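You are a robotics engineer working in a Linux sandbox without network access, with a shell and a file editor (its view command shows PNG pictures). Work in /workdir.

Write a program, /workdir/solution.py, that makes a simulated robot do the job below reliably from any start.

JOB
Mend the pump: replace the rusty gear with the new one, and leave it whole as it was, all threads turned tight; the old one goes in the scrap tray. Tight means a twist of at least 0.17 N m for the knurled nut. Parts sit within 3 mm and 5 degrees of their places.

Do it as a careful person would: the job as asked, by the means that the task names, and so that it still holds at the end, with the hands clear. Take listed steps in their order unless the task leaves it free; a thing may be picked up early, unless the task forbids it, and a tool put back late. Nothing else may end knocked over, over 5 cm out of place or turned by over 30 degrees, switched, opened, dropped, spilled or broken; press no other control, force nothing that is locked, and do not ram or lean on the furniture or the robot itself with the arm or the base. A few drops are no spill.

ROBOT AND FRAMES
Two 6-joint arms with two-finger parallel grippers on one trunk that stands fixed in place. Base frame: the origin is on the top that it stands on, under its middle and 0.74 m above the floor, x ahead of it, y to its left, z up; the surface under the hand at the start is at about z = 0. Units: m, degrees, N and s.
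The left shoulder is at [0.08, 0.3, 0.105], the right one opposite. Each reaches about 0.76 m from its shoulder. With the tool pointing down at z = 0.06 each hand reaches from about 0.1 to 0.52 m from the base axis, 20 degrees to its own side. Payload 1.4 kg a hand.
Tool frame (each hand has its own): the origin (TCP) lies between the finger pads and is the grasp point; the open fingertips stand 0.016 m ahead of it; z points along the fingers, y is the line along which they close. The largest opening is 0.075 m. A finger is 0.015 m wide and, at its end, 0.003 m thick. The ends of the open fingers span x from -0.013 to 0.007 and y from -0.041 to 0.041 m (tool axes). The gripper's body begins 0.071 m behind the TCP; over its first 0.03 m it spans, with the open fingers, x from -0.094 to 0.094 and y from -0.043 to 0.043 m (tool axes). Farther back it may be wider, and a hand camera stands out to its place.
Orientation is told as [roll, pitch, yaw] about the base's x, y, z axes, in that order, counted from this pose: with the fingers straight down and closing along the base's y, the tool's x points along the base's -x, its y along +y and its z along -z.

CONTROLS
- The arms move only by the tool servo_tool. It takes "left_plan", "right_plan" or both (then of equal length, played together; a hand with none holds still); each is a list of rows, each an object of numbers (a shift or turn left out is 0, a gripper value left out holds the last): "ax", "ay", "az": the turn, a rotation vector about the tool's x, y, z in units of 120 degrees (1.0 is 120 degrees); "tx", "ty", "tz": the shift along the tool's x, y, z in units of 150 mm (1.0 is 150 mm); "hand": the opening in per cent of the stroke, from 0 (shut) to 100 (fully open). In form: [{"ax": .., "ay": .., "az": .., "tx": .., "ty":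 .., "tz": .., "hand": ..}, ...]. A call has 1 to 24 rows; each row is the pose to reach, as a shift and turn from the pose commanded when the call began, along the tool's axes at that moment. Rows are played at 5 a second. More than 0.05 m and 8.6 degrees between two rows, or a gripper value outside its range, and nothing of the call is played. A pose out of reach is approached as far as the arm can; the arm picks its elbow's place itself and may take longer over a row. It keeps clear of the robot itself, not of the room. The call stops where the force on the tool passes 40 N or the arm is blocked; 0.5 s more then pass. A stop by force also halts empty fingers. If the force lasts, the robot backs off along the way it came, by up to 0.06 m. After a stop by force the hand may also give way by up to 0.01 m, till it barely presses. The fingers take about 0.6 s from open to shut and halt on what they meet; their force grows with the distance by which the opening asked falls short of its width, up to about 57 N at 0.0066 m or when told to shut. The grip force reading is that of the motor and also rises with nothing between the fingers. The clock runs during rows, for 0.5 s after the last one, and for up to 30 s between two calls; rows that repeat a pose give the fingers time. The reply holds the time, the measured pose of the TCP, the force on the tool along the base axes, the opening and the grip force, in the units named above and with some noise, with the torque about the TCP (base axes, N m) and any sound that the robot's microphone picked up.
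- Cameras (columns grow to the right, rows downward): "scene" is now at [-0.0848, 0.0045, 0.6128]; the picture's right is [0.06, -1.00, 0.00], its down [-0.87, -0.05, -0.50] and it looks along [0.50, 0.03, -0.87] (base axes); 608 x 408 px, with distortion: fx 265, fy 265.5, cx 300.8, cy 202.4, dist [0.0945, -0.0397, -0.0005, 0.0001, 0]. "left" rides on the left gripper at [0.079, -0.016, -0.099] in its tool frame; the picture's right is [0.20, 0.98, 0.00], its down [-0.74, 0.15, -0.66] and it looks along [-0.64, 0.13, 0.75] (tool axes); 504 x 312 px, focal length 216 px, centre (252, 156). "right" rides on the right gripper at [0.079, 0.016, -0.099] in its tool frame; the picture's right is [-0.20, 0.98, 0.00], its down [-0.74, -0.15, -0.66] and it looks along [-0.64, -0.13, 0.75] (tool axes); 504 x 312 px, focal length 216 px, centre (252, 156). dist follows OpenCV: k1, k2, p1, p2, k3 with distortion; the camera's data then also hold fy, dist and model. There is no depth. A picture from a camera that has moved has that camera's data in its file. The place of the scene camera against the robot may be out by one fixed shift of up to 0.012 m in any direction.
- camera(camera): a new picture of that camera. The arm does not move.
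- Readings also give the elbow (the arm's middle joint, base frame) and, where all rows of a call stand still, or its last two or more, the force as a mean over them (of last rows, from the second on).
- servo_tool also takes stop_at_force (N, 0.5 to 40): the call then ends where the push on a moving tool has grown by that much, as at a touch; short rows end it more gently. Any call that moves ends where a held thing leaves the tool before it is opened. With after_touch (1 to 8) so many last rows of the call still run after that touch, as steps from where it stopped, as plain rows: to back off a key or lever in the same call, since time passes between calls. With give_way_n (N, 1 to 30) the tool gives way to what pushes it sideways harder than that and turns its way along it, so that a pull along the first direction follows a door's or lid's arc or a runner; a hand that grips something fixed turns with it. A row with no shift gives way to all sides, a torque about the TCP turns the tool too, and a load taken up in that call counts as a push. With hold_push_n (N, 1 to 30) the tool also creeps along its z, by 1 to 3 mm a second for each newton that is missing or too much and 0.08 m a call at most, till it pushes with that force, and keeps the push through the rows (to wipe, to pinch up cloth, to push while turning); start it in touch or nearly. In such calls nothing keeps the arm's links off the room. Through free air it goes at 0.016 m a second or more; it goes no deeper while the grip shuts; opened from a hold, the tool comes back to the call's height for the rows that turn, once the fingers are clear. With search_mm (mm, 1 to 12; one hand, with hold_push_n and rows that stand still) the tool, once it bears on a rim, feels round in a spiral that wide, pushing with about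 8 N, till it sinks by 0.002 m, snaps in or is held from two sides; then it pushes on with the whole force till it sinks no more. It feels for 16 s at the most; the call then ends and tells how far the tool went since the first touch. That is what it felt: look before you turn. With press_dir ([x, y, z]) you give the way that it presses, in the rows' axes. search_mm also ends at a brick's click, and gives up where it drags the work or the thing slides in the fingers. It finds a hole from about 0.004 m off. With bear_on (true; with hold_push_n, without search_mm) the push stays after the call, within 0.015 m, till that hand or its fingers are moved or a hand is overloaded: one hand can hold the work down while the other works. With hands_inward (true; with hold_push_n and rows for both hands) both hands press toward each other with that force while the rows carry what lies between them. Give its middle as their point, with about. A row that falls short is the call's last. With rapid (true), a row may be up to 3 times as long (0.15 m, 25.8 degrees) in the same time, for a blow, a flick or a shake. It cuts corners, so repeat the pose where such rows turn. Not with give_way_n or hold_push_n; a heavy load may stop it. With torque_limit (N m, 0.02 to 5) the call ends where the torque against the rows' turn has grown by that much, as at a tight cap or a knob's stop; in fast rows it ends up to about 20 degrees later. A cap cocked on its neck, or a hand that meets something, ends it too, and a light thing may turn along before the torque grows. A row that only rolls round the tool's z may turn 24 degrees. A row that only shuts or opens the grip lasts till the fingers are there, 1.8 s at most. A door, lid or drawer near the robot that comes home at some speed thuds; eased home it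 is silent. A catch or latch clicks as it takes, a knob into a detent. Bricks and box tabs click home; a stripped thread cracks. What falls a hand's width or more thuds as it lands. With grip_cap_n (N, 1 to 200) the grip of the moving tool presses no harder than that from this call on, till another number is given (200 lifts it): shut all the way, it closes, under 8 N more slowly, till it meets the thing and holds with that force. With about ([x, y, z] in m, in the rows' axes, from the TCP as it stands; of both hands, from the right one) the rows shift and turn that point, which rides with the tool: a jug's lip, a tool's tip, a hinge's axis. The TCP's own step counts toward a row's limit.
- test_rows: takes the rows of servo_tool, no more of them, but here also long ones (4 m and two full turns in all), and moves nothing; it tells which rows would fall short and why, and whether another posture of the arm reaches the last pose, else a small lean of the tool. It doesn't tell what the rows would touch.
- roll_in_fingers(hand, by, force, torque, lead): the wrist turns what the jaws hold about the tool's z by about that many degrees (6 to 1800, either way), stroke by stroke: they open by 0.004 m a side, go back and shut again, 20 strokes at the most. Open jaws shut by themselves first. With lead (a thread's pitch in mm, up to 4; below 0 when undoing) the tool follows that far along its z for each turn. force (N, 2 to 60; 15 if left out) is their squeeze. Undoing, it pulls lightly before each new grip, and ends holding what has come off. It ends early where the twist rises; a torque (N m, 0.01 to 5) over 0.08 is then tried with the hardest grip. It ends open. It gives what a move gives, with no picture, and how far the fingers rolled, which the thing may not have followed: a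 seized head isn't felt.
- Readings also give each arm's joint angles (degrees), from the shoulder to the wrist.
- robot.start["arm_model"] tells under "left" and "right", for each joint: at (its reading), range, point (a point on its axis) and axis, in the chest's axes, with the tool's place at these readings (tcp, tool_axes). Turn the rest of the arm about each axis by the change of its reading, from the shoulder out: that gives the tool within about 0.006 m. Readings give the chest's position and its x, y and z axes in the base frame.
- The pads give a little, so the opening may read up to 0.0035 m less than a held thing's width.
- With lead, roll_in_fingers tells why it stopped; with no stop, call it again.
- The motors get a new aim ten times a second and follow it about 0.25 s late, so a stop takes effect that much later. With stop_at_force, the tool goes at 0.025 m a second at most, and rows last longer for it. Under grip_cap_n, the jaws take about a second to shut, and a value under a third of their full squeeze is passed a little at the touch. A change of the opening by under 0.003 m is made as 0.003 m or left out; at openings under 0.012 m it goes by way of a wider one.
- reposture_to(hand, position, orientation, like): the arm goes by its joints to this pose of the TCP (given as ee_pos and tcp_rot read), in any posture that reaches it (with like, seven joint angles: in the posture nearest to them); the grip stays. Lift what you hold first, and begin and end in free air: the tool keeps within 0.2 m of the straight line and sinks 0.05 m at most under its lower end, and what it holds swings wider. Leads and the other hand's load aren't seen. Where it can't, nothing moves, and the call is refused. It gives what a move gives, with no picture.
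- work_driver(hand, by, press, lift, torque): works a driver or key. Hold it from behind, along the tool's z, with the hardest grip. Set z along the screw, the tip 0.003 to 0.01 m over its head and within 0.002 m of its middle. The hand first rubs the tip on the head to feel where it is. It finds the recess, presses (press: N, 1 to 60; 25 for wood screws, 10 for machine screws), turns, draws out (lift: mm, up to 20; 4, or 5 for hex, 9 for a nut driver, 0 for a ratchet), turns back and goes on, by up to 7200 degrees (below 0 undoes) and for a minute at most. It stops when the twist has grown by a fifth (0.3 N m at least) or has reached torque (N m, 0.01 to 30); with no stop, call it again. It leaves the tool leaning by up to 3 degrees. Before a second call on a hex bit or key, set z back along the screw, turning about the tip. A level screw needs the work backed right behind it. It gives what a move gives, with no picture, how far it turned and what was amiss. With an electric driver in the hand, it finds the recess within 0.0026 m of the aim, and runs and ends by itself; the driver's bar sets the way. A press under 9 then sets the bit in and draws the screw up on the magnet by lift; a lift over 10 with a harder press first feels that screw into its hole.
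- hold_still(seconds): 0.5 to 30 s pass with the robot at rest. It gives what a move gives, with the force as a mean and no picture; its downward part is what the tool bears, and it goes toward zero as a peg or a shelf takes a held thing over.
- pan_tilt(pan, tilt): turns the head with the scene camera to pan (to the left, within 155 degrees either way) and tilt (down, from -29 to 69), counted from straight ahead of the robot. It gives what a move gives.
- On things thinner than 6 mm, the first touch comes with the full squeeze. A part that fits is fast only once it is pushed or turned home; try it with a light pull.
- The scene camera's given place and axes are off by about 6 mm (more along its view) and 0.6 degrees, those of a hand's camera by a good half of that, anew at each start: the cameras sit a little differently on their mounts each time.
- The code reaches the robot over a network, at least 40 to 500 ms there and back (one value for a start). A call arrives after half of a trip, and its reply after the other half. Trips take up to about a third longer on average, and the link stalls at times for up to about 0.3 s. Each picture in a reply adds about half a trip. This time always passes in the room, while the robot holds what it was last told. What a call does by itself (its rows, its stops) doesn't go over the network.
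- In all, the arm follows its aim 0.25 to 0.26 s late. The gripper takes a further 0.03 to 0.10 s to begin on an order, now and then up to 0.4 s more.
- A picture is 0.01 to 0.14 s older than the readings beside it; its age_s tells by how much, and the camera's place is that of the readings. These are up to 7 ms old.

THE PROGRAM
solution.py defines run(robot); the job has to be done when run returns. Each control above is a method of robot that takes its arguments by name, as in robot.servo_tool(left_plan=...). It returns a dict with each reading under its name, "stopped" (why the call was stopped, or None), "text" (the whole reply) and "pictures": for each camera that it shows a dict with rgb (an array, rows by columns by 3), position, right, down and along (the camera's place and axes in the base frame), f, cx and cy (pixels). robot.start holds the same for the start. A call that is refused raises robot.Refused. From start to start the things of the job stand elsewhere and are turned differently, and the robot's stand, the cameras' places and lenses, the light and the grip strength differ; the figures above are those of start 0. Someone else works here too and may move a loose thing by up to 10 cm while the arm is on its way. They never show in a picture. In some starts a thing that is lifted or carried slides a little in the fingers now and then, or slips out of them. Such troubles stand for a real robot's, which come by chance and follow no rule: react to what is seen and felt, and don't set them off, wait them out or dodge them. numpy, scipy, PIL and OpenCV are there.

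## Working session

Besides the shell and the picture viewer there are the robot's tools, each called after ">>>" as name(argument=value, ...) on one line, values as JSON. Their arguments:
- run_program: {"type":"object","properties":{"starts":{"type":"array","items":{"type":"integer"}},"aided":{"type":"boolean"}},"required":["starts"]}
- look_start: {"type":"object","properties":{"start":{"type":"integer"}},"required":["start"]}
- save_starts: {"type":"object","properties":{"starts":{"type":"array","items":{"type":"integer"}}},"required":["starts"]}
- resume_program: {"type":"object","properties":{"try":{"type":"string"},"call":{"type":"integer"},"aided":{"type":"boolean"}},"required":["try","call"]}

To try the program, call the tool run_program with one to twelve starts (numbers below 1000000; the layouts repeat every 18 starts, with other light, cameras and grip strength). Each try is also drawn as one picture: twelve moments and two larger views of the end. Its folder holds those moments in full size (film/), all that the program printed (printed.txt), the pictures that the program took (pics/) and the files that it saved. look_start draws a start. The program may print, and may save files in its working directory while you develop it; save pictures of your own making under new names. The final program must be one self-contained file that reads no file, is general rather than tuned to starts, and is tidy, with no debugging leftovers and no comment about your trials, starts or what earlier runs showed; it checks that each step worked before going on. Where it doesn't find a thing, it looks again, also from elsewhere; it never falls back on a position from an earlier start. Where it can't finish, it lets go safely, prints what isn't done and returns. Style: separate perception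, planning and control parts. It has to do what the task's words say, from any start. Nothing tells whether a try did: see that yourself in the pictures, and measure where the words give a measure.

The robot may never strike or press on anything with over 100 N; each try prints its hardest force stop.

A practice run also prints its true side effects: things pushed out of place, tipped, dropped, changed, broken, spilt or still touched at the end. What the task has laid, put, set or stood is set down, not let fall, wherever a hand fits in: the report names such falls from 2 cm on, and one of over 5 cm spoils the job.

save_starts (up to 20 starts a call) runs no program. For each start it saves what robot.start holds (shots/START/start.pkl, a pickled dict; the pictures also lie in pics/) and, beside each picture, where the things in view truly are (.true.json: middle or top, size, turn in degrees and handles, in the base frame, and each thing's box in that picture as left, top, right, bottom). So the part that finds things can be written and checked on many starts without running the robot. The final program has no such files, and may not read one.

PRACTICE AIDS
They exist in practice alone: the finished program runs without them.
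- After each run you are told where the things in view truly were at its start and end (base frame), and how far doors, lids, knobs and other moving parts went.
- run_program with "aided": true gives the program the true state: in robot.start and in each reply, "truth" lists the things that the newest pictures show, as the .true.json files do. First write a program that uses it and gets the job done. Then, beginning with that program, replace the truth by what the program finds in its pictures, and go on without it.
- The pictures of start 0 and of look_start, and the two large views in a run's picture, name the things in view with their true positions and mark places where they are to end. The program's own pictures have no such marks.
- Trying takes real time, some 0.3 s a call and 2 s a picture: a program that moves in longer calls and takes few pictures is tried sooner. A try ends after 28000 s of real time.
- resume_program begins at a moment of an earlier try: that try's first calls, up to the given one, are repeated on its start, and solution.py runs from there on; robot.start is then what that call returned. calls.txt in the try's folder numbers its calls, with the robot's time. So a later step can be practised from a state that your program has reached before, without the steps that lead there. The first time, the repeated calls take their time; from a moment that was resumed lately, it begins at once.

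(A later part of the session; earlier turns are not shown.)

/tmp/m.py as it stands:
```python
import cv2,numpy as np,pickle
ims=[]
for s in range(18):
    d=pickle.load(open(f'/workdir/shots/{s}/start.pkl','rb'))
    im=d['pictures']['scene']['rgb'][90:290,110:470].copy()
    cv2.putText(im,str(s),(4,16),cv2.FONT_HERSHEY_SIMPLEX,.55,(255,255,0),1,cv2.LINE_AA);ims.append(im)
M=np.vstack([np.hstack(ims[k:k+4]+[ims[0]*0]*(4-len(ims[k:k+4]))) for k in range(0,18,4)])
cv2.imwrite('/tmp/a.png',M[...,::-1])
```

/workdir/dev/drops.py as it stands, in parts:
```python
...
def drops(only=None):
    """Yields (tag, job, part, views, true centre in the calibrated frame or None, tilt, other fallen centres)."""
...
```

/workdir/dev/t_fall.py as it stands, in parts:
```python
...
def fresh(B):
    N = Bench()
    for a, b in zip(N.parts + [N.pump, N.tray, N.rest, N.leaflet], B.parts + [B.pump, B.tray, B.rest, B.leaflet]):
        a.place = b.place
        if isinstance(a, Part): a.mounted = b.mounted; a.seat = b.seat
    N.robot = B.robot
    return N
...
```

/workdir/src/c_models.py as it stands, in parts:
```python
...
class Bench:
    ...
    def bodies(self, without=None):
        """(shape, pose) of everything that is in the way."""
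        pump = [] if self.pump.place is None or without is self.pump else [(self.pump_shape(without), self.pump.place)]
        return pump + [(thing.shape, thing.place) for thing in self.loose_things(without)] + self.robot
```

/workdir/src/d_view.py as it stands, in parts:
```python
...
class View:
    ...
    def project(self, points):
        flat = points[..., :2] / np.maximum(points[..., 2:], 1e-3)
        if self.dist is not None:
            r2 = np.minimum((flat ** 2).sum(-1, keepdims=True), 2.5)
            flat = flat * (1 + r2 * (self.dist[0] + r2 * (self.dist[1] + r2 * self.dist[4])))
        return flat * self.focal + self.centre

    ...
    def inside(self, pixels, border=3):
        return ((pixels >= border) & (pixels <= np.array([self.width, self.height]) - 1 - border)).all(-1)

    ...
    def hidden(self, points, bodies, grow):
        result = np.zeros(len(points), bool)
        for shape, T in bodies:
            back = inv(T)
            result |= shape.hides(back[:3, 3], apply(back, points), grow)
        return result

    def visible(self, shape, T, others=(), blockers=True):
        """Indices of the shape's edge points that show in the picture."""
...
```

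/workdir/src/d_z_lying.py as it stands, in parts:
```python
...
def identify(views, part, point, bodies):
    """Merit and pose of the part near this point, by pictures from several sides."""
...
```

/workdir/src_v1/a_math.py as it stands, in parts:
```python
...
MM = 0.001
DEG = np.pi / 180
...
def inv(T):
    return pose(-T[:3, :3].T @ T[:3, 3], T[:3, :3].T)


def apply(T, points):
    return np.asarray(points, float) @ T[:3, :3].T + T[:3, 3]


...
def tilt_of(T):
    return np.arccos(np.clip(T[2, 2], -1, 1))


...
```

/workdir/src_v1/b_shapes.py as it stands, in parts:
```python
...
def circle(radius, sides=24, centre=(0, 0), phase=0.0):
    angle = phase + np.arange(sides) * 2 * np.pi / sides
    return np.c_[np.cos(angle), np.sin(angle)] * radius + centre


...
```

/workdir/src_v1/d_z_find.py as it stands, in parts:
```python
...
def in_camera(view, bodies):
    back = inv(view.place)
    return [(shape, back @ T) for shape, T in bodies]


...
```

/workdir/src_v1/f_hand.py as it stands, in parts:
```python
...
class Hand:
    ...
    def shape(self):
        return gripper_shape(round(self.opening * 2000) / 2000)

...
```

```bash
cd /workdir && cat src/h_skills.py
```

```text
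# ======================================================================================
# Control: the skills of the job
# ======================================================================================

class Slipped(Trouble):
    """The held part has left the fingers."""


GOOD_FIT = 0.33         # the least score at which a shape counts as seen
HOVER = 21 * MM         # from a grip back to where the fingertips are clear of the part
PITCH = 1.25 * MM       # of the studs' thread
THREAD = 8 * MM         # a nut's way from its seat to the end of the thread
TIGHT = 0.45            # N m; the job asks for 0.17, and the reading is off by up to 0.1


class Mechanic:
    def __init__(self, robot):
        self.robot, self.bench = robot, Bench()
        self.hand = self.planner = self.idle = None
        self.pump_mean = None           # the pump's pose over all sightings; bench.pump.place is that of the latest
        self.held = None                # the part in the hand
        self.hold = self.grasp = None   # its pose in the tool frame: as last seen, and as it was taken

    # ---- getting to know the bench

    def head_views(self, first=None):
        """Pictures of the head's camera, from one direction after the other."""
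        if first is not None:
            yield View(first)
        for pan, tilt in ((0, 58), (28, 55), (-28, 55)):
            self.robot.pan_tilt(pan=pan, tilt=tilt)
            yield View(self.robot.camera(camera='scene')['pictures']['scene'])

    def survey(self):
        """Finds the pump and what stands round it, and picks the hand to work with."""
        bench = self.bench
        bench.robot = [(robot_shape(self.robot.start, ('left', 'right')), np.eye(4))]
        for view in self.head_views(self.robot.start['pictures']['scene']):
            if bench.leaflet.place is None:
                bench.leaflet.place = find_leaflet(view)
            for thing in (bench.pump, bench.tray, bench.rest):
                found = discover(view, thing, bench.bodies(), count=3) if thing.place is None else []
                if found and found[0][1] > GOOD_FIT:
                    thing.place = level(found[0][0], 0.0)
                    log('survey', thing.name, found[0][1], thing.place[:2, 3] / MM, yaw_of(thing.place) / DEG)  #dev
            if all(thing.place is not None for thing in (bench.pump, bench.tray, bench.rest)):
                break
        if bench.pump.place is None:
            raise Trouble('the pump is not to be seen')
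        self.gear_hints = list(hints(view, bench.new_gear, bench.bodies(), 5))
        sides = ('left', 'right') if bench.pump.place[1, 3] > 0 else ('right', 'left')
        self.hand, self.idle = (Hand(self.robot, side) for side in sides)
        self.planner = Planner(self.hand, bench)
        y = FOOT_Y[self.idle.side]
        self.idle.go(pointing_down([0.25, 1.45 * y, 0.125], np.sign(y) * 35 * DEG), 0.15, ease=True)
        bench.robot = [(robot_shape(self.idle.reply, sides[1:]), np.eye(4))]

    def calibrate(self):
        """Looks at the pump from several sides to learn where the hand and its camera truly are."""
        hand, pump = self.hand, self.bench.pump
        rough, sightings = pump.place, 0
        bearing = hand.chain.bearing(rough[:3, 3])
        for back, height, turned in ((0.02, 0.14, 20), (0.02, 0.13, -60), (0, 0.122, 85), (0.09, 0.11, 0), (0, 0.122, -15),
                                     (0.04, 0.13, 50), (0.04, 0.13, -40)):
            tool = pointing_down(pump.place[:3, 3] + UP * height, bearing + turned * DEG) @ pose([back, 0, 0])
            self.travel(tool, STROKE)
            view, shape = hand.look(), self.bench.pump_shape()
            T, score = fit_afresh(view, shape, pump.place)
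            if not sightings:
                other, better = fit_afresh(view, shape, pump.place @ spin(np.pi))
                if better > score:
                    T, score, rough = other, better, rough @ spin(np.pi)
            log('calibrate', score, mmdeg(gap(pump.place, view.place @ T)))  #dev
            if score > 0.45:
                pump.place = hand.calibration.add('pump', rough, (0.01, 0.01, 2 * DEG), hand.angles, hand.slack, T)
                sightings += 1
                log('   cal', hand.calibration.values[:7] / DEG, pump.place[:2, 3] / MM, yaw_of(pump.place) / DEG)  #dev
            if sightings == 5:
                break
        if sightings < 3:
            raise Trouble("the hand's camera does not make out the pump")
        self.pump_mean = pump.place

    # ---- looking

    def look(self):
        """A picture of the hand's camera; it also tells how the held part sits in the fingers."""
        view = self.hand.look()
        if self.held:
            hold, score = fit_in_hand(view, self.held, self.grasp)
            if score > GOOD_FIT:
                self.hold = hold
                if np.abs(gap(self.grasp, hold) / np.r_[[2 * MM] * 3, [3 * DEG] * 3]).max() > 1:
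                    self.grasp = hold
            view.blockers.append((self.held.shape, view.tool @ self.hold))
            check_held(self, view)  #dev
        return view

    def sight_pump(self):
        view, shape = self.look(), self.bench.pump_shape()
        T, score = view.fit(shape, inv(view.place) @ self.pump_mean, view.tool, np.r_[[1.5 * MM] * 3, [0.4 * DEG] * 3])
        if score < 0.42:
            T, score = max((T, score), fit_afresh(view, shape, self.pump_mean), key=lambda fit: fit[1])
        log('   pump', score, mmdeg(gap(self.pump_mean, view.place @ T)))  #dev
        if score < GOOD_FIT:
            raise Trouble('the pump is not where it was')
        self.bench.pump.place = view.place @ T
        return view

    def rise(self, part, highest=16 * MM):
        """How far above its seat a part sits in the pump and its tilt; None if it is not there."""
        view, bench = self.sight_pump(), self.bench
        rise, tilt, score = rise_on_pump(view, part, bench.pump.place, part.seat,
                                         [(bench.pump_shape(part), bench.pump.place)], highest)
        log('   rise', part.name, rise / MM, tilt / DEG, score, truth_of(self, part))  #dev
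        return (rise, tilt) if score > GOOD_FIT else None

    def spot(self, thing, view=None):
        """Looks for a loose thing in one picture, first where it was. True if it is there."""
        view, bodies = view or self.look(), self.bench.bodies(thing)
        place, score = None, 0.0
        if thing.place is not None:
            turns = (0,) if not thing.period else (-0.33, 0, 0.33) if thing.period < 90 * DEG else (0,)
            guesses = [thing.place @ spin(share * thing.period) for share in turns]
            place, score = locate(view, thing, guesses, bodies, 18 * MM)
        if score < thing.good_fit + 0.05:
            bodies = [body for body in bodies if body[0] is not self.bench.rest.shape]
            place, score = max([(place, score)] + discover(view, thing, bodies), key=lambda fit: fit[1])
        log('   spot', thing.name, score, None if place is None else np.r_[place[:3, 3] / MM, yaw_of(place) / DEG],  #dev
            None if place is None or thing.place is None else mmdeg(gap(thing.place, place)), truth_of(self, thing))  #dev
        if score > thing.good_fit:
            thing.place = level(place)
        return score > thing.good_fit

    def seek(self, thing, leads=()):
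        """Finds a loose thing: where it was, where it may be, and then all over the bench."""
        for point in self.search_points(thing, leads):
            viewpoint = self.planner.viewpoint(np.r_[point, 0])
            if viewpoint is not None:
                self.travel(viewpoint, None if self.held else STROKE)
                if self.spot(thing):
                    return
        thing.place = None
        raise Trouble(f'the {thing.name} is not to be found')

    def search_points(self, thing, leads):
        last = [] if thing.place is None else [thing.place[:2, 3]]
        yield from [*last, *leads]
        robot = (robot_shape(self.hand.reply, ('left', 'right')), np.eye(4))
        view = next(self.head_views())
        yield from hints(view, thing, self.bench.bodies(thing) + [robot], 3)
        centre = (last or leads or [self.bench.pump.place[:2, 3]])[0]
        points = GRID[35:-40:35, 45:-20:40].reshape(-1, 2)
        yield from points[np.argsort(np.linalg.norm(points - centre, axis=1))]

    # ---- moving, taking and setting down

    def check_hold(self):
        if self.held and self.hand.opening < 0.55 * self.held.width:
            log('SLIPPED', self.held.name, self.hand.opening, brief(self.hand.reply))  #dev
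            raise Slipped(f'the {self.held.name} slipped from the fingers')

    def move(self, target, speed=0.05, free=True, ease=False):
        whole = self.hand.go(target, speed, free, ease)
        self.check_hold()
        return whole

    def travel(self, target, opening=None):
        """Goes over everything to a pose in free air."""
        hand, load = self.hand, [(self.held.shape, self.hold)] if self.held else []
        path = self.planner.route(target, load, hand.opening if opening is None else opening)
        whole = hand.follow(path, None if opening is None else {min(2, len(path) - 1): opening}, rapid=not load)
        self.check_hold()
        if not whole:
            self.move(moved(hand.pose, UP * 0.02), ease=True)
            hand.find_aim()
            raise Trouble('the hand was stopped on its way')
        hand.find_aim()
        log('travelled', len(path), 'rows', mmdeg(gap(hand.pose, target)))  #dev

    def close_on(self, part, place):
        """Shuts the fingers on a part that stands at this pose."""
        hand = self.hand
        hand.grip(0)
        log('closed on', part.name, hand.opening / MM, hand.reply[hand.side + '_finger_force'])  #dev
        if not part.fits(hand.opening):
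            hand.grip(part.snug if part.mounted else part.opening)
            self.move(backed(hand.pose, HOVER), ease=True)
            raise Trouble(f'the fingers missed the {part.name}')
        hold = inv(hand.pose) @ place
        hold[1, 3] -= apply(hold, part.grip)[1]
        self.held, self.hold, self.grasp = part, hold, hold

    def let_go(self, back=HOVER):
        """Opens the fingers and draws them back. Returns where the part was left."""
        hand, part = self.hand, self.held
        hand.relax()
        place = hand.pose @ self.hold
        self.held = None
        hand.grip(part.snug if part.mounted else part.opening)
        self.move(backed(hand.pose, back), ease=True)
        return place

    def pick_up(self, part, for_pump):
        """Takes a loose part from where it stands; for the pump, in a grip that it can be put in with."""
        hand, planner = self.hand, self.planner
        for _ in range(4):
            grips = planner.grips(part)
            first = next(grips, None)
            if first is None:
                raise Trouble(f'the hand cannot get at the {part.name}')
            suited = (grip for grip in itertools.chain([first], grips) if self.suits_pump(part, inv(grip)))
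            grip = next(suited, first) if for_pump else first
            tool = part.place @ grip
            self.travel(backed(tool, HOVER + 0.025), part.opening)
            if not self.spot(part):
                self.seek(part)
            elif norm((part.place @ pose(part.grip) - tool @ inv(grip) @ pose(part.grip))[:3, 3]) < 15 * MM and (
                    part.is_round or norm(gap(tool, part.place @ grip)[3:]) < 10 * DEG):
                break
        else:
            raise Trouble(f'the {part.name} does not stay put')

        def target():
            return pose(apply(part.place, grip[:3, 3]), tool[:3, :3]) if part.is_round else part.place @ grip

        self.move(backed(target(), HOVER - 3 * MM))
        if not self.spot(part) or norm((target() - tool)[:3, 3]) > 20 * MM:
            raise Trouble(f'the {part.name} has moved')
        hand.settle(backed(target(), HOVER - 6 * MM), 1.2 * MM, 2)
        self.move(target(), 0.03, free=False)
        log('at grip', mmdeg(gap(hand.pose, target())))  #dev
        self.close_on(part, part.place)
        part.place = None
        self.move(moved(hand.pose, UP * 0.012), 0.03, ease=True)

    def suits_pump(self, part, hold):
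        return tilt_of(TOOL_DOWN @ hold[:3, :3]) < 5 * DEG and next(self.planner.seatings(part, hold), None) is not None

    def fetch(self, part):
        """Ends with the part in the hand, held so that it can be put into the pump."""
        for _ in range(4):
            if self.held is not part:
                if part.place is None:
                    self.seek(part)
                self.pick_up(part, for_pump=True)
            self.look()
            if self.suits_pump(part, self.hold):
                return
            self.park(part)
        raise Trouble(f'no grip of the {part.name} suits the pump')

    def lower(self, tool, beyond=14 * MM):
        """Goes down to a pose, and so far beyond it, until something bears the load. Returns the height over the pose."""
        hand = self.hand
        height = (hand.pose - tool)[2, 3]
        while height > -beyond:
            height = max(height - 14 * MM, -3.5 * MM) if height > 0 else height - 4 * MM
            self.move(moved(tool, UP * height), 0.025, free=False)
            if (hand.pose - tool)[2, 3] > height + 3 * MM:
                break
        log('lowered', mmdeg(gap(tool, hand.pose)), hand.force, height / MM)  #dev
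        return (hand.pose - tool)[2, 3]

    def park(self, part):
        """Sets the held part down on the rest or on the bench."""
        bench = self.bench
        for _ in range(4):
            place = self.planner.parking(part, self.hold)
            self.travel(moved(place @ inv(self.hold), UP * 0.03))
            view = self.look()
            if place[2, 3] > 0:
                before = bench.rest.place
                if not self.spot(bench.rest, view):
                    bench.rest.place = None
                    continue
                if norm((bench.rest.place - before)[:3, 3]) > 25 * MM:
                    continue
                place = self.planner.parking(part, self.hold)
            if self.lower(place @ inv(self.hold)) < 8 * MM:
                tips = lowest([(self.hand.shape, self.hand.pose)])
                left = self.let_go(HOVER + 5 * MM)
                part.place = level(left, left[2, 3] if place[2, 3] > 0 else min(tips, left[2, 3]))
                self.spot(part)
                return
            self.move(moved(self.hand.pose, UP * 0.025), ease=True)
            view = self.look()
            for other in bench.loose_things(part)[1:]:
                self.spot(other, view)
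        raise Trouble(f'the {part.name} cannot be set down')

    def scrap(self, part):
        """Sets the held part down in the tray."""
        tray = self.bench.tray
        self.seek(tray)
        for _ in range(3):
            before, tool = tray.place, self.planner.into_tray(part, self.hold)
            self.travel(moved(tool, UP * 0.045))
            if not self.spot(tray):
                self.seek(tray)
            elif norm((tray.place - before)[:3, 3]) < 12 * MM:
                break
        self.lower(moved(tool, (tray.place - before)[:3, 3]), 20 * MM)
        part.place = self.let_go(HOVER + 15 * MM)

    # ---- at the pump

    def reach_into_pump(self, grip, opening):
        """Brings the open fingers to a pose that is given in the pump's frame."""
        pump = self.bench.pump
        self.travel(backed(pump.place @ grip, HOVER + 6 * MM), opening)
        self.sight_pump()
        self.move(backed(pump.place @ grip, HOVER - 4 * MM), ease=True)
        self.move(pump.place @ grip, 0.03)
        self.hand.settle(pump.place @ grip, 1.0 * MM, 2)

    def height_in_pump(self):
        return (inv(self.bench.pump.place) @ self.hand.pose @ self.hold)[2, 3]

    def draw_out(self, part, pull):
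        """Draws the held part straight up out of the pump; the motors aim up to `pull` beyond where it sticks."""
        hand, up = self.hand, self.bench.pump.place[:3, 2]
        start, first = hand.pose, self.height_in_pump()
        lift = 0.0
        while self.height_in_pump() < part.mouth + 2 * MM:
            lift += 12 * MM if lift < 20 * MM or self.height_in_pump() - first > lift - 6 * MM else 7 * MM
            if lift - (self.height_in_pump() - first) > pull:
                self.move(start, free=False)
                self.let_go()
                raise Trouble(f'the {part.name} does not come out')
            self.move(moved(start, up * lift), 0.025, free=False, ease=True)
            log('drawn', lift / MM, (self.height_in_pump() - first) / MM, hand.force, brief(hand.reply))  #dev
        part.mounted, part.place = False, None

    def take_out(self, part):
        grip = self.planner.mounted_grip(part)
        self.reach_into_pump(grip, part.snug)
        self.close_on(part, self.bench.pump.place @ part.seat)
        self.draw_out(part, 65 * MM if part is self.bench.sprocket else 25 * MM)

    def put_in(self, part, seat, depth):
        """Threads the held part onto its pins, down to `depth` over its seat."""
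        hand, pump = self.hand, self.bench.pump

        def tool(height, aside=(0, 0, 0)):
            return pump.place @ moved(seat, (*aside[:2], height - seat[2, 3]), UP * aside[2]) @ inv(self.hold)

        height, bottom = part.mouth, seat[2, 3] + depth
        self.travel(tool(height + 16 * MM))
        self.sight_pump()
        for aside in np.array([(0, 0, 0)] * 3 + [(1, 0, 0.5), (-1, 0, -0.5), (0, 1, -0.5), (0, -1, 0.5), (0, 0, 0),
                                                 (0, 2, 0), (0, -2, 0), (2, 0, 0), (-2, 0, 0)]) * (MM, MM, DEG):
            self.move(tool(height + 5 * MM, aside), 0.03, ease=True)
            self.sight_pump()
            hand.settle(tool(height + 3 * MM, aside), point=self.hold[:3, 3])
            goal = height + 3 * MM
            while self.height_in_pump() < goal + 3 * MM and goal > bottom - 3 * MM:
                goal = max(goal - 9 * MM, bottom - 4 * MM)
                self.move(tool(goal, aside), 0.015, free=False)
                log('   down', goal / MM, mmdeg(gap(seat, inv(pump.place) @ hand.pose @ self.hold)), hand.force, brief(hand.reply))  #dev
            height = self.height_in_pump()
            if height < bottom + 2.2 * MM:
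                return
            self.sight_pump()
            log('blocked', mmdeg(gap(seat, inv(pump.place) @ hand.pose @ self.hold)))  #dev
        self.draw_out(part, 25 * MM)
        raise Trouble(f'the {part.name} does not go in')

    def confirm_seated(self, part):
        found = self.rise(part)
        if found is None or found[0] > 1.6 * MM or found[1] > 3 * DEG:
            raise Trouble(f'the {part.name} is not on its seat')

    def install(self, part):
        self.fetch(part)
        seat = next(self.planner.seatings(part, self.hold))
        self.put_in(part, seat, 0)
        part.seat, part.mounted = seat, True
        self.let_go()
        self.confirm_seated(part)

    def click_on(self, part):
        hand = self.hand
        self.fetch(part)
        seat = next(self.planner.seatings(part, self.hold))
        self.put_in(part, seat, 3 * MM)
        part.mounted = True
        home = self.bench.pump.place @ seat @ inv(self.hold)
        for push in np.arange(8, 60, 7) * MM:
            self.move(moved(home, -UP * push), 0.02, free=False)
            log('   push', push / MM, mmdeg(gap(home, hand.pose)), hand.force, brief(hand.reply))  #dev
            if 'snap' in hand.reply['text'] or hand.reply['stopped']:
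                break
        self.move(home, free=False)
        self.move(moved(home, UP * 6 * MM), 0.02, free=False)
        log('   pull', mmdeg(gap(home, hand.pose)), hand.force, brief(hand.reply))  #dev
        self.let_go()
        self.confirm_seated(part)

    # ---- the nuts

    def stud(self, nut):
        """The pose of the tool's place on a stud when its nut is down."""
        return self.bench.pump.place @ pose(apply(nut.seat, nut.grip))

    def about_stud(self, nut, marks, openings=None, **options):
        """Leads the tool through one (heading, rise) on a stud after the other; `openings` go by the marks' numbers.
        False if it was stopped."""
        hand, centre = self.hand, self.stud(nut)
        points, rows = [marks[0]], [0]
        for before, mark in zip(marks, marks[1:]):
            points += list(np.linspace(before, mark, int(abs(mark[0] - before[0]) / (22.6 * DEG)) + 2)[1:])
            rows.append(len(points) - 1)
        path = [hand.motor_angles(centre @ pointing_down(UP * rise + self.trim, yaw)) for yaw, rise in points]
        openings = {rows[number]: opening for number, opening in (openings or {}).items()}
        whole = hand.follow(path, openings, free=False, rapid=True, **options)
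        log('   stroke', marks[-1][0] / DEG, marks[-1][1] / MM, 'at', (inv(centre) @ hand.pose)[:3, 3] / MM, 'o', hand.opening / MM,  #dev
            'F', hand.force, 'M', hand.moment, 'lag', (hand.aim - hand.angles)[5] / DEG, hand.reply['clock'], brief(hand.reply))  #dev
        return whole

    def regrip(self, nut, rise, now, first):
        """Opens the fingers at the heading `now` and shuts them on the nut again at the heading `first`."""
        whole = self.about_stud(nut, [(now, rise)] * 3 + [(first, rise)] * 5, {1: nut.snug, 5: 0})
        if not whole or not nut.fits(self.hand.opening):
            raise Trouble(f'the fingers lost the {nut.name}')
        error = (inv(self.stud(nut)) @ self.hand.pose)[:3, 3] - UP * rise
        self.trim = np.clip(self.trim - 0.5 * error, -4 * MM, 4 * MM)

    def unscrew(self, nut):
        """Ends with the nut off its stud, in the hand."""
        hand, rise, self.trim = self.hand, 0.0, np.zeros(3)
        now, _ = self.planner.stroke(self.stud(nut), 0, 6 * MM)
        self.reach_into_pump(pointing_down(apply(nut.seat, nut.grip), now), nut.snug)
        for _ in range(30):
            first, last = self.planner.stroke(self.stud(nut), rise, rise + 2 * MM)
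            self.regrip(nut, rise, now, first)
            now, rise = last, min(rise + PITCH * (last - first) / (360 * DEG), THREAD)
            pull = 14 * MM if rise > THREAD - 1 * MM else 0
            if not self.about_stud(nut, [(first, rise), (last - 45 * DEG, rise), (last, rise + pull), (last, rise + pull)]):
                raise Trouble(f'the hand was stopped at the {nut.name}')
            if (inv(self.stud(nut)) @ hand.pose)[2, 3] > rise + 4.5 * MM:
                self.held = nut
                self.hold = self.grasp = inv(pointing_down(nut.grip, last))
                self.draw_out(nut, 20 * MM)
                return
        raise Trouble(f'the {nut.name} does not come off')

    def screw_on(self, nut):
        hand = self.hand
        self.fetch(nut)
        _, last = self.planner.stroke(self.stud(nut), 5 * MM, 9 * MM)
        self.put_in(nut, next(self.planner.seatings(nut, self.hold, last)), THREAD + 0.5 * MM)
        nut.mounted, self.held = True, None
        self.tighten(nut, self.height_in_pump() - nut.seat[2, 3], last)
        hand.relax()
        hand.grip(nut.snug)
        self.move(backed(hand.pose, HOVER), ease=True)
        self.confirm_seated(nut)

    def tighten(self, nut, top, now):
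        """Runs the gripped nut down in swift strokes, and then in short steps until the twist is high enough."""
        hand, run, self.trim = self.hand, 0.0, np.zeros(3)
        for stroke in range(24):
            rise = top - min(run, THREAD)
            first, last = self.planner.stroke(self.stud(nut), rise, rise + 1 * MM)
            if stroke:
                self.regrip(nut, rise, now, last)
                now = last
            while now > first + 1 * DEG:
                twist = hand.moment[2]
                step = 5 * DEG if twist > 0.6 * TIGHT else 20 * DEG if run > THREAD - 2 * MM else 180 * DEG
                step = min(step, now - first)
                guard = {'torque_limit': TIGHT} if step > 20 * DEG else {}
                if not self.about_stud(nut, [(now, rise - 2 * MM), (now - step, rise - 3 * MM)], **guard):
                    raise Trouble(f'the {nut.name} jams on its way down')
                now, run = now - step, run + PITCH * step / (360 * DEG)
                if hand.moment[2] > TIGHT:
                    return
        raise Trouble(f'the {nut.name} does not get tight')
```

```bash
cd /workdir && for f in dev/build.sh dev/hooks.py dev/rec.py dev/m.py dev/ld.py dev/s.py dev/drops.py dev/t_fall.py dev/fake.py; do echo "=== $f"; cat $f; done
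```

```text
=== dev/build.sh
#!/bin/bash
cd /workdir; cat src/*.py dev/rec.py dev/hooks.py "$@" > solution.py; python3 -c "import ast;ast.parse(open('solution.py').read())"
=== dev/hooks.py
def _last_truth(robot):
    for e in reversed(robot.log):
        if e[0] == 'camera': return e[2].get('truth') or []
    return []
_NAMES = {'rusty gear': 'rusty gear', 'new gear': 'new gear', 'wear plate': 'wear plate', 'cover': 'cover', 'first nut': 'nut', 'second nut': 'nut', 'sprocket': 'sprocket', 'scrap tray': 'scrap tray', 'ribbed rest': 'rest'}
def truth_of(M, thing):
    return 'T:' + ' '.join(f"({t['centre'][0]*1e3:.0f},{t['centre'][1]*1e3:.0f},{t['foot_top_z'][0]*1e3:.0f} y{t['yaw']:.0f} t{t['tilt']})" for t in _last_truth(M.robot) if _NAMES.get(thing.name, '?') in t['name'] and 'centre' in t)
def check_held(M, view):
    T = inv(M.bench.pump.place) @ M.hand.pose @ M.hold
    log('   held at', T[:3, 3] / MM, tilt_of(T) / DEG, 'hold', M.hold[:3, 3] / MM, truth_of(M, M.held))
def play(robot, job, first=0, last=99):
    global _robot; _robot = robot
    for k, (name, step) in enumerate(job.steps()):
        if first <= k <= last:
            log('=====', k, name, 'clock', job.mechanic.hand.reply['clock'] if job.mechanic.hand else 0)
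            step()
            checkpoint(robot, str(k + 1), job)
def play_on(robot, job, first=0, last=99):
    """Nominal run with crude retries, to see what the troubles look like."""
    global _robot; _robot = robot; M = job.mechanic
    import traceback
    for k, (name, step) in enumerate(job.steps()):
        if first <= k <= last:
            log('=====', k, name, 'clock', M.hand.reply['clock'] if M.hand else 0)
            try: step()
            except Trouble as t:
                log('TROUBLE', t, traceback.format_exc()[-600:]); checkpoint(robot, 'trouble', job); print('TROUBLE at', k, name, t)
                if isinstance(t, Slipped):
                    part, M.held = M.held, None; at = (M.hand.pose @ M.hold)[:3, 3]; log('slip at', at / MM)
                    M.hand.look(); log(truth_of(M, part)); M.hand.find_aim()
                    M.travel(M.planner.viewpoint(np.r_[at[:2], 0]), STROKE); M.hand.look(); log(truth_of(M, part))
                    robot.camera(camera='scene'); log(truth_of(M, part))
                return
            checkpoint(robot, str(k + 1), job)
=== dev/rec.py

import pickle as _pickle, builtins as _b
_robot = None
_out = open('log.txt', 'w')
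def log(*a):
    _b.print(_robot.n if _robot else '', *[np.round(x, 2) if isinstance(x, (np.ndarray, float, np.floating)) else x for x in a], file=_out); _out.flush()
np.set_printoptions(suppress=True, linewidth=200)
class _Rec:
    def __init__(s, robot):
        s._r = robot; s.start = robot.start; s.Refused = robot.Refused; s.log = [('start', {}, robot.start)]; s.n = 0
    def __getattr__(s, name):
        f = getattr(s._r, name)
        def g(**kw):
            r = f(**kw); s.n += 1; s.log.append((name, kw, r)); return r
        return g
    def note(s, **kw): s.log.append(('note', kw, {}))
    def save(s): _pickle.dump(s.log, open('log.pkl', 'wb'))
def mmdeg(g): return np.r_[g[:3] / MM, g[3:] / DEG]
def brief(r):
    keep = [l for l in r['text'].split('\n') if not l.startswith(('left_', 'right_', 'chest', 'head', 'clock', 'left joints allow', 'right joints allow'))]
    return ' | '.join(keep) + (' STOPPED:' + str(r['stopped']) if r['stopped'] else '')
def run(robot):
    rec = _Rec(robot)
    try: main(rec)
    finally: rec.save()
class _P(_pickle.Pickler):
    def persistent_id(s, o):
        if isinstance(o, _Rec): return 'robot'
        if isinstance(o, type) and globals().get(o.__name__) is o and o.__module__ == __name__: return 'class ' + o.__name__
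class _U(_pickle.Unpickler):
    def persistent_load(s, p): return s.robot if p == 'robot' else globals()[p[6:]]
def checkpoint(robot, name, obj):
    log('CHECKPOINT', name, 'call', robot.n)
    with open(f'cp_{name}.pkl', 'wb') as f: _P(f).dump((robot.n, obj))
def restore(robot, run, name):
    u = _U(open(f'/workdir/runs/{run}/cp_{name}.pkl', 'rb')); u.robot = robot
    robot.n, obj = u.load(); robot.log += [('skipped', {}, {})] * robot.n
    return obj
def catch_up(robot, hands, run, upto):
    old = [e for e in _pickle.load(open(f'/workdir/runs/{run}/log.pkl', 'rb')) if e[0] != 'note']
    for name, kw, r in old[robot.n + 1:upto + 1]:
        robot.log.append((name, kw, r))
        for H in hands:
            if name == 'servo_tool' and H.side + '_plan' in kw:
                w = kw[H.side + '_plan'][-1]
                step = pose(np.array([w['tx'], w['ty'], w['tz']]) * .15, turn(np.array([w['ax'], w['ay'], w['az']]) * 120 * DEG))
                H.aim = H.chain.inverse(H.chain.forward(H.aim) @ step, np.array(r[H.side + '_joint angles'])[JOINTS] * DEG)
            if H.side + '_ee_pos' in r: H.take(r)
    robot.n = upto
=== dev/m.py
def main(robot):
    job = Job(robot); M = job.mechanic; B = job.bench
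    rng = np.random.default_rng(int(abs(robot.start['left_force'][0] * 1e3 + robot.start['left_ee_pos'][2] * 1e6)))
    play(robot, job, 0, 2); H = M.hand
    def drop(part, target):
        path = M.planner.route(target, [(part.shape, M.hold)], H.opening)
        near = [k for k, a in enumerate(path) if norm((H.pose_at(a) - B.pump.place)[:2, 3]) < 0.11 and k > 0] or [1]
        k = min(rng.choice(near), len(path) - 1)
        M.held = None; part.place = None
        H.follow(path[:k + 2], {max(0, k - 1): part.opening}); H.find_aim()
        at = (H.pose @ M.hold)[:3, 3]
        log('DROP', part.name, at / MM); checkpoint(robot, 'drop_' + part.name.replace(' ', '_'), job)
        robot.note(drop=part.name)
        H.look(); log(truth_of(M, part))
        c = B.pump.place[:3, 3] * (1, 1, 0); bearing = H.chain.bearing(c)
        for back, height, turned in ((0.02, 0.14, 0), (0.02, 0.13, -80), (0.02, 0.13, 85)):
            try: M.travel(pointing_down(c + UP * height, bearing + turned * DEG) @ pose([back, 0, 0]), STROKE)
            except Trouble as t: log('T', t); continue
            H.look(); log('VIEW', part.name, truth_of(M, part))
        seen = []
        for e in robot.log[::-1]:
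            if e[0] == 'note': break
            if e[0] == 'camera': seen += [t for t in e[2].get('truth') or [] if _NAMES[part.name] in t['name'] and 'centre' in t]
        seen = [t for t in seen if all(norm(np.array(t['centre']) - k) > 0.004 for k in known)]
        if part in B.nuts: seen = [t for t in seen if not (part is B.nuts[0] and norm(np.array(t['centre'][:2]) - (B.pump.place @ B.nuts[1].seat)[:2, 3]) < 0.02 and t['tilt'] == 0 and t['centre'][2] > 0.07)]
        if seen:
            t = seen[0]; p = np.array(t['centre']); known.append(p); log('LANDED', part.name, t, (p - c) / MM)
            for turned in (-40, 40):
                tool = pointing_down(p + UP * 0.1, H.chain.bearing(p) + turned * DEG) @ pose([0.02, 0, 0])
                tool[2, 3] = max(tool[2, 3], 0.125) if norm((p - c)[:2]) < 0.16 else tool[2, 3]
                a = H.eased(tool, p)
                try:
                    if a is not None and M.planner.is_free(H.pose_at(a), STROKE, None, 0.012): M.travel(H.pose_at(a), STROKE); H.look(); log('CLOSE', part.name, truth_of(M, part))
                except Trouble as t: log('T', t)
        else: log('LANDED', part.name, 'unseen')
    known = []
    def off_and_drop(part):
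        (M.unscrew if part in B.nuts else M.take_out)(part)
        if part is B.old_gear: drop(part, moved(M.planner.into_tray(part, M.hold), UP * 0.045))
        else: drop(part, moved(M.planner.parking(part, M.hold) @ inv(M.hold), UP * 0.03))
    def in_and_drop(part):
        M.fetch(part); seat = next(M.planner.seatings(part, M.hold))
        drop(part, B.pump.place @ moved(seat, UP * (part.mouth + 0.016 - seat[2, 3])) @ inv(M.hold))
    try:
        if rng.random() < 0.5:
            for part in (B.sprocket, *B.nuts, B.cover): off_and_drop(part)
        else:
            play(robot, job, 3, 7)
            off_and_drop(B.old_gear)
            for part in (B.new_gear, B.nuts[0], B.sprocket, B.plate, B.cover): in_and_drop(part)
    except Trouble as t:
        log('TROUBLE', t)
=== dev/ld.py
import os,sys,glob,pickle
_cwd=os.getcwd(); os.chdir('/tmp')
__name__='__ld__'
exec(compile(open('/workdir/solution.py').read(),'solution','exec'))
os.chdir(_cwd)
_src=open('/workdir/dev/vis.py').read(); exec(_src[_src.index('def draw'):_src.index('def read_pose')])
def log(*a): print(*[np.round(x, 2) if isinstance(x, (np.ndarray, float, np.floating)) else x for x in a])
class _R:
    Refused=Exception
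    def camera(s,camera): return s.next
def openrun(prefix,cp):
    run=os.path.basename(glob.glob(f'/workdir/runs/{prefix}*')[0]); R=_R(); R.log=[]
    job=restore(R,run,str(cp)); R.log=[e for e in pickle.load(open(f'/workdir/runs/{run}/log.pkl','rb')) if e[0]!='note']
    return job,R
def view_at(job,R,n):
    H=job.mechanic.hand
    for e in R.log[max(0,n-6):n]:
        if H.side+'_ee_pos' in e[2]: H.take(e[2])
    R.next=R.log[n][2]; return H.look()
=== dev/s.py
import sys,glob,cv2,numpy as np,pickle
items=[a.split(':') for a in sys.argv[2:]]; cols=int(sys.argv[1])
ims=[]
for run,n in items:
    log=[e for e in pickle.load(open(glob.glob(f'/workdir/runs/{run}/log.pkl')[0],'rb')) if e[0]!='note']
    n=int(n); cam=log[n][1].get('camera','scene'); im=log[n][2]['pictures'][cam]['rgb']
    if cam!='scene': im=im[::-1,::-1]
    im=np.ascontiguousarray(((im/255.)**.7*255).astype('u1'))
    cv2.putText(im,f'{run}:{n}',(4,16),cv2.FONT_HERSHEY_SIMPLEX,.5,(255,255,0),1,cv2.LINE_AA);ims.append(im)
H=max(i.shape[0] for i in ims);W=max(i.shape[1] for i in ims);rows=-(-len(ims)//cols)
M=np.zeros((rows*H,cols*W,3),'u1')
for k,i in enumerate(ims): M[k//cols*H:k//cols*H+i.shape[0],k%cols*W:k%cols*W+i.shape[1]]=i
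cv2.imwrite('/tmp/a.png',M[...,::-1])
=== dev/drops.py
exec(open('/workdir/dev/ld.py').read())
PUMP = {4:(.29,.15),6:(.29,.15),7:(.29,.15),9:(.34,.05),12:(.34,.05),15:(.34,.1),17:(.34,.1)}
def drops(only=None):
    """Yields (tag, job, part, views, true centre in the calibrated frame or None, tilt, other fallen centres)."""
    for d in sorted(glob.glob('/workdir/runs/027_*')) + [f'/workdir/runs/025_start{s}' for s in (6, 10, 16)]:
        run = os.path.basename(d); start = int(run.split('start')[1]); true_pump = np.r_[PUMP.get(start % 18, (.34, .15)), 0]
        lines = open(d + '/log.txt').read().split('\n'); others = []
        events = [(int(l.split()[0]), l) for l in lines if ' DROP ' in l or ' SLIPPED ' in l and run < '026']
        for n0, l in events:
            name = [n for n in ('sprocket', 'first nut', 'second nut', 'cover', 'wear plate', 'rusty gear', 'new gear') if n in l][0]
            if only and not any(o in name for o in only): skip = True
            else: skip = False
            job, R = openrun(run, 'drop_' + name.replace(' ', '_') if 'DROP' in l else 'trouble'); M = job.mechanic; H = M.hand; B = job.bench
            B.shapes = {}; M.held = None
            part = [p for p in B.parts if p.name == name][0]; part.place = None; part.mounted = False
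            last = [int(x.split()[0]) for x in lines if (f'CLOSE {name}' in x or f'LANDED {name}' in x) and int(x.split()[0]) > n0]
            last = max(last) if last else n0 + 4
            views, truth = [], []
            for n in range(n0, min(last + 1, len(R.log))):
                nm, kw, r = R.log[n]
                if H.side + '_ee_pos' in r: H.take(r)
                if nm == 'camera' and kw['camera'] == H.side:
                    truth += [t for t in r.get('truth') or [] if _NAMES[name] in t['name'] and 'centre' in t]
                    if not skip: R.next = r; v = H.look(); v.call = n; views.append(v)
            centre = tilt = None
            cands = [(apply(M.pump_mean, np.array(t['centre']) - true_pump), t['tilt']) for t in truth]
            known = [apply(p.place if not p.mounted else M.pump_mean @ p.seat, p.middle) for p in B.nuts if p is not part and (p.mounted or p.place is not None)] if 'nut' in name else []
            cands = [c for c in cands if all(norm(c[0] - k) > 0.009 for k in known + [o for o, nm in others if 'nut' in nm and 'nut' in name])]
            if cands: centre, tilt = cands[-1]
            if not skip: yield f'{run[:3]}s{start}:{name}', job, part, views, centre, tilt, [o for o, _ in others]
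            if centre is not None: others.append((centre, name))
if __name__ == '__ld__' and sys.argv[0].endswith('drops.py'):
    for tag, job, part, views, centre, tilt, others in drops():
        print(tag, [v.call for v in views], None if centre is None else np.round(centre / MM), tilt)
=== dev/t_fall.py
exec(open('/workdir/dev/drops.py').read())
import time
def fresh(B):
    N = Bench()
    for a, b in zip(N.parts + [N.pump, N.tray, N.rest, N.leaflet], B.parts + [B.pump, B.tray, B.rest, B.leaflet]):
        a.place = b.place
        if isinstance(a, Part): a.mounted = b.mounted; a.seat = b.seat
    N.robot = B.robot
    return N
def colour(view, part, T):
    m = view.silhouette([(part.shape, inv(view.place) @ T)]) & (1 - view.silhouette(view.blockers)); m = cv2.erode(m, np.ones((3, 3), np.uint8))
    return np.median(view.colours[m > 0], 0) if m.any() else np.zeros(3)
if sys.argv[0].endswith('t_fall.py'):
  for tag, job, part, views, centre, tilt, others in drops(sys.argv[1:]):
    if centre is None: continue
    B = fresh(job.bench); B.pump.place = job.mechanic.pump_mean; part = [p for p in B.parts if p.name == part.name][0]
    B.leaflet.place = None; t0 = time.time()
    def shows(v, p):
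        c = apply(inv(v.place), p[None]); return v.inside(v.project(c), 12)[0] and c[0, 2] > 0.03 and not v.hidden(c, v.blockers + in_camera(v, B.bodies()), -3 * MM)[0]
    line = f'{tag:19s} t{tilt:3d} '; false = []
    for v in views[:4]:
        c = []
        for p in oddities(v, part, B):
            f = likely_poses(v, part, p, 3)
            if f:
                q = apply(f[0][1], part.middle); kind = 'T' if norm(q - centre) < 0.02 else 'o' if any(norm(q - o) < 0.03 for o in others) else 'F'
                c.append((f[0][0], kind, q, v))
        c.sort(key=lambda x: -x[0]); line += '[' + ' '.join(f'{k}{m / MM:.0f}' for m, k, q, _ in c[:4]) + '] '
        false += [x for x in c if x[1] != 'T' and x[2][0] < 0.45]
    good = [v for v in views if shows(v, centre)][-3:]
    m, T = identify(good, part, centre + np.array([4, -4, 4]) * MM, B.bodies())
    line += f'=> m{m / MM:.0f} t{tilt_of(T) / DEG:.0f} e{norm(apply(T, part.middle) - centre) / MM:.0f} c{np.round(colour(good[-1], part, T), 2)}'
    for kind in 'Fo':
        for _, k, q, v in sorted([x for x in false if x[1] == kind], key=lambda x: -x[0])[:1]:
            good = [w for w in views if shows(w, q) and w is not v][-2:] + [v]
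            m, T = identify(good, part, q, B.bodies()); line += f' | {k}{len(good)} m{m / MM:.0f} at{np.round(apply(inv(B.pump.place) @ T, part.middle) / MM).astype(int)}'
    print(line, f'{time.time() - t0:.0f}s', flush=True)
=== dev/fake.py
"""Offline smoke test: an ideal arm, no pictures."""
import os; os.chdir('/tmp')
exec(open('/workdir/solution.py').read())
import pickle,time
class Fake:
    class Refused(Exception): pass
    def __init__(s,n):
        s.start=pickle.load(open(f'/workdir/shots/{n}/start.pkl','rb')); s.r=dict(s.start); s.C={k:Chain(s.start,k) for k in ('left','right')}
        s.q={k:np.array(s.start[k+'_joint angles'])[JOINTS]*DEG for k in s.C}; s.log=[]; s.n=0
    def servo_tool(s,**kw):
        side='left' if 'left_plan' in kw else 'right'; C=s.C[side]; T0=C.forward(s.q[side]); r=dict(s.r)
        for w in kw[side+'_plan']:
            T=T0@pose(np.array([w['tx'],w['ty'],w['tz']])*.15,turn(np.array([w['ax'],w['ay'],w['az']])*120*DEG)); s.q[side]=C.inverse(T,s.q[side])
            if 'hand' in w: r[side+'_opening']=w['hand']*.00075
        a=np.zeros(7); a[JOINTS]=s.q[side]/DEG; r[side+'_joint angles']=a; r[side+'_ee_pos']=T[:3,3]; r[side+'_tcp_rot']=Rotation.from_matrix(T[:3,:3]@TOOL_DOWN).as_euler('xyz',degrees=True)
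        r['stopped']=None; r['text']=''; s.r=r; return r
if __name__=='__main__':
  import json,sys
  for n in eval(sys.argv[1]):
    R=Fake(n); M=Mechanic(R); t=time.time(); M.survey(); B=M.bench; P=M.planner; H=M.hand
    d={t['name']:t for t in json.load(open(f'/workdir/shots/{n}/pics/000_scene.true.json'))['things'] if 'centre' in t}
    B.new_gear.place=pose(d['new gear']['centre'][:2]+[0]); B.pump.place=pose(d['pump cover']['centre'][:2]+[0]); out=[n]
    def tr(T,o=None):
        t=time.time(); load=[(M.held.shape,M.hold)] if M.held else []
        p=P.route(T,load,o or H.opening); H.follow(p,{0:o} if o else None); return f'{len(p)}r/{max(H.pose_at(q)[2,3] for q in p)*1e3:.0f}/{time.time()-t:.1f}s'
    out.append(tr(P.viewpoint(B.new_gear.place[:3,3])))
    for part in (B.sprocket,*B.nuts,B.cover,B.plate,B.old_gear):
        if part in B.nuts:
            w=[P.stroke(M.stud(part),z,z+.0015) for z in (0,.004,.008)]; out.append(np.round(np.array(w)/DEG).tolist()); g=pointing_down(apply(part.seat,part.grip),w[-1][1])
        else: g=P.mounted_grip(part); out.append(round(heading(g)/DEG))
        out.append(tr(backed(B.pump.place@g,.027),part.opening)); M.held=part; M.hold=inv(g)@part.seat; part.mounted=False
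        H.go(backed(B.pump.place@g,part.mouth-part.seat[2,3]+.004),ease=True)
        if part is B.old_gear:
            out.append(tr(P.viewpoint(B.tray.place[:3,3]))); T=P.into_tray(part,M.hold); out+=['tray lean',round(tilt_of(T[:3,:3]@TOOL_DOWN)/DEG),tr(moved(T,UP*.045))]
        else:
            pl=P.parking(part,M.hold); out+=[(pl[:2,3]*1e3).round().tolist(),round(yaw_of(pl)/DEG),tr(moved(pl@inv(M.hold),UP*.03))]; part.place=pl
        M.held=None; H.go(backed(H.pose,.02),ease=True)
    for part in (B.new_gear,B.plate,B.cover,*B.nuts,B.sprocket):
        gs=list(itertools.islice(P.grips(part),12)); ok=[g for g in gs if M.suits_pump(part,inv(g))]
        out+=[part.name,len(gs),len(ok),round(heading(part.place@gs[0])/DEG),round(tilt_of(gs[0][:3,:3]@TOOL_DOWN)/DEG)]
        if ok: out.append(round(heading(next(P.seatings(part,inv(ok[0])))@ok[0])/DEG))
        part.place=None; part.mounted=True
    print(*out)
```

```bash
cd /workdir && dev/build.sh dev/m.py && sed -n 1,40p dev/vis.py && cat > /tmp/g.py <<'E'
exec(open('/workdir/dev/t_fall.py').read())
ims=[]
for tag, job, part, views, centre, tilt, others in drops(['gear']):
    if centre is None: continue
    B = fresh(job.bench); B.pump.place = job.mechanic.pump_mean; part = [p for p in B.parts if p.name == part.name][0]; B.leaflet.place=None
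    def shows(v, p):
        c = apply(inv(v.place), p[None]); return v.inside(v.project(c), 12)[0] and c[0, 2] > 0.03 and not v.hidden(c, v.blockers + in_camera(v, B.bodies()), -3 * MM)[0]
    good = [v for v in views if shows(v, centre)][-3:]
    m, T = identify(good, part, centre + np.array([4, -4, 4]) * MM, B.bodies())
    print(tag, tilt, m/MM, tilt_of(T)/DEG, (apply(T, part.middle)-centre)/MM)
    for v in good:
        c = v.project(apply(inv(v.place), centre[None]))[0].astype(int)
        im = np.pad(((v.rgb/255)**.6*255).astype('u1'), ((50,50),(50,50),(0,0)))[c[1]+5:c[1]+95, c[0]+5:c[0]+95]
        im = cv2.resize(im, None, fx=2.2, fy=2.2, interpolation=cv2.INTER_CUBIC); im2=im.copy()
        Tc = inv(v.place)@T; px = v.project(apply(Tc, part.shape.points[v.visible(part.shape, Tc)]))
        for p in (px - c + 45+.5)*2.2: cv2.circle(im2, tuple(int(x) for x in p), 0, (0,255,0), -1)
        cv2.putText(im, tag[3:], (2,12), 0, .4, (255,255,0)); ims += [im, im2]
    ims += [np.zeros_like(im)]*(6-2*len(good))
cv2.imwrite('/tmp/a.png', np.vstack([np.hstack(ims[k:k+6]) for k in range(0,len(ims),6)])[...,::-1])
E
python3 /tmp/g.py
```

```text
import sys; sys.path.insert(0,'/workdir/dev')
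import glob, pickle
for _f in sorted(glob.glob('/workdir/src/*.py')): exec(compile(open(_f).read(),_f,'exec'))
from util import load
np.set_printoptions(suppress=True,precision=4,linewidth=170)
def draw(view, bodies, s=3, crop=None, rot=True, blockers=True, label=None, g=.7):
    im=cv2.resize(((view.rgb/255.)**g*255).astype('u1'),None,fx=s,fy=s,interpolation=cv2.INTER_CUBIC)
    cols=[(0,255,0),(255,0,255),(255,255,0),(0,255,255),(255,80,80),(255,255,255)]
    for k,(sh,T) in enumerate(bodies):
        idx=view.visible(sh,T,[b for j,b in enumerate(bodies) if j!=k],blockers)
        for u,v in (view.project(apply(T,sh.points[idx]))+.5)*s-.5:
            u,v=int(round(u)),int(round(v)); im[v:v+(2 if s>3 else 1),u:u+2]=cols[k%6]
    if rot: im=im[::-1,::-1]
    if crop is not None:
        x0,y0,x1,y1=[int(c*s) for c in crop]; im=im[y0:y1,x0:x1]
    im=np.ascontiguousarray(im)
    if label: cv2.putText(im,label,(4,14),cv2.FONT_HERSHEY_SIMPLEX,.45,(255,255,0),1,cv2.LINE_AA)
    return im
def tile(ims, cols, out='/tmp/a.png'):
    H=max(i.shape[0] for i in ims);W=max(i.shape[1] for i in ims);rows=-(-len(ims)//cols)
    M=np.zeros((rows*H,cols*W,3),'u1')
    for k,i in enumerate(ims): M[k//cols*H:k//cols*H+i.shape[0],k%cols*W:k%cols*W+i.shape[1]]=i
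    cv2.imwrite(out,M[...,::-1])
def read_pose(r,side):
    return pose(r[side+'_ee_pos'],Rotation.from_euler('xyz',r[side+'_tcp_rot'],degrees=True).as_matrix()@TOOL_DOWN)
027s29:rusty gear 101 49.59531770084196 99.06713827780507 [-0.0302557  -0.2053317  -2.65299475]
027s29:new gear 0 124.38391867118331 0.8595091085648514 [ 1.74138661  1.26070038 -3.94502034]
027s33:rusty gear 90 75.48468573142698 97.03881990894418 [-12.6852054   -4.8983832    0.51061265]
027s33:new gear 127 82.57510793962415 52.917690955999966 [-7.50041855  1.88506681  8.96989239]
027s34:rusty gear 84 70.41262311964914 84.09354561316312 [ 0.47640147 -0.24726135 -1.99003755]
027s34:new gear 90 65.80870006668408 93.17431229107243 [-8.3496764  -8.76611901 -2.72376721]
```

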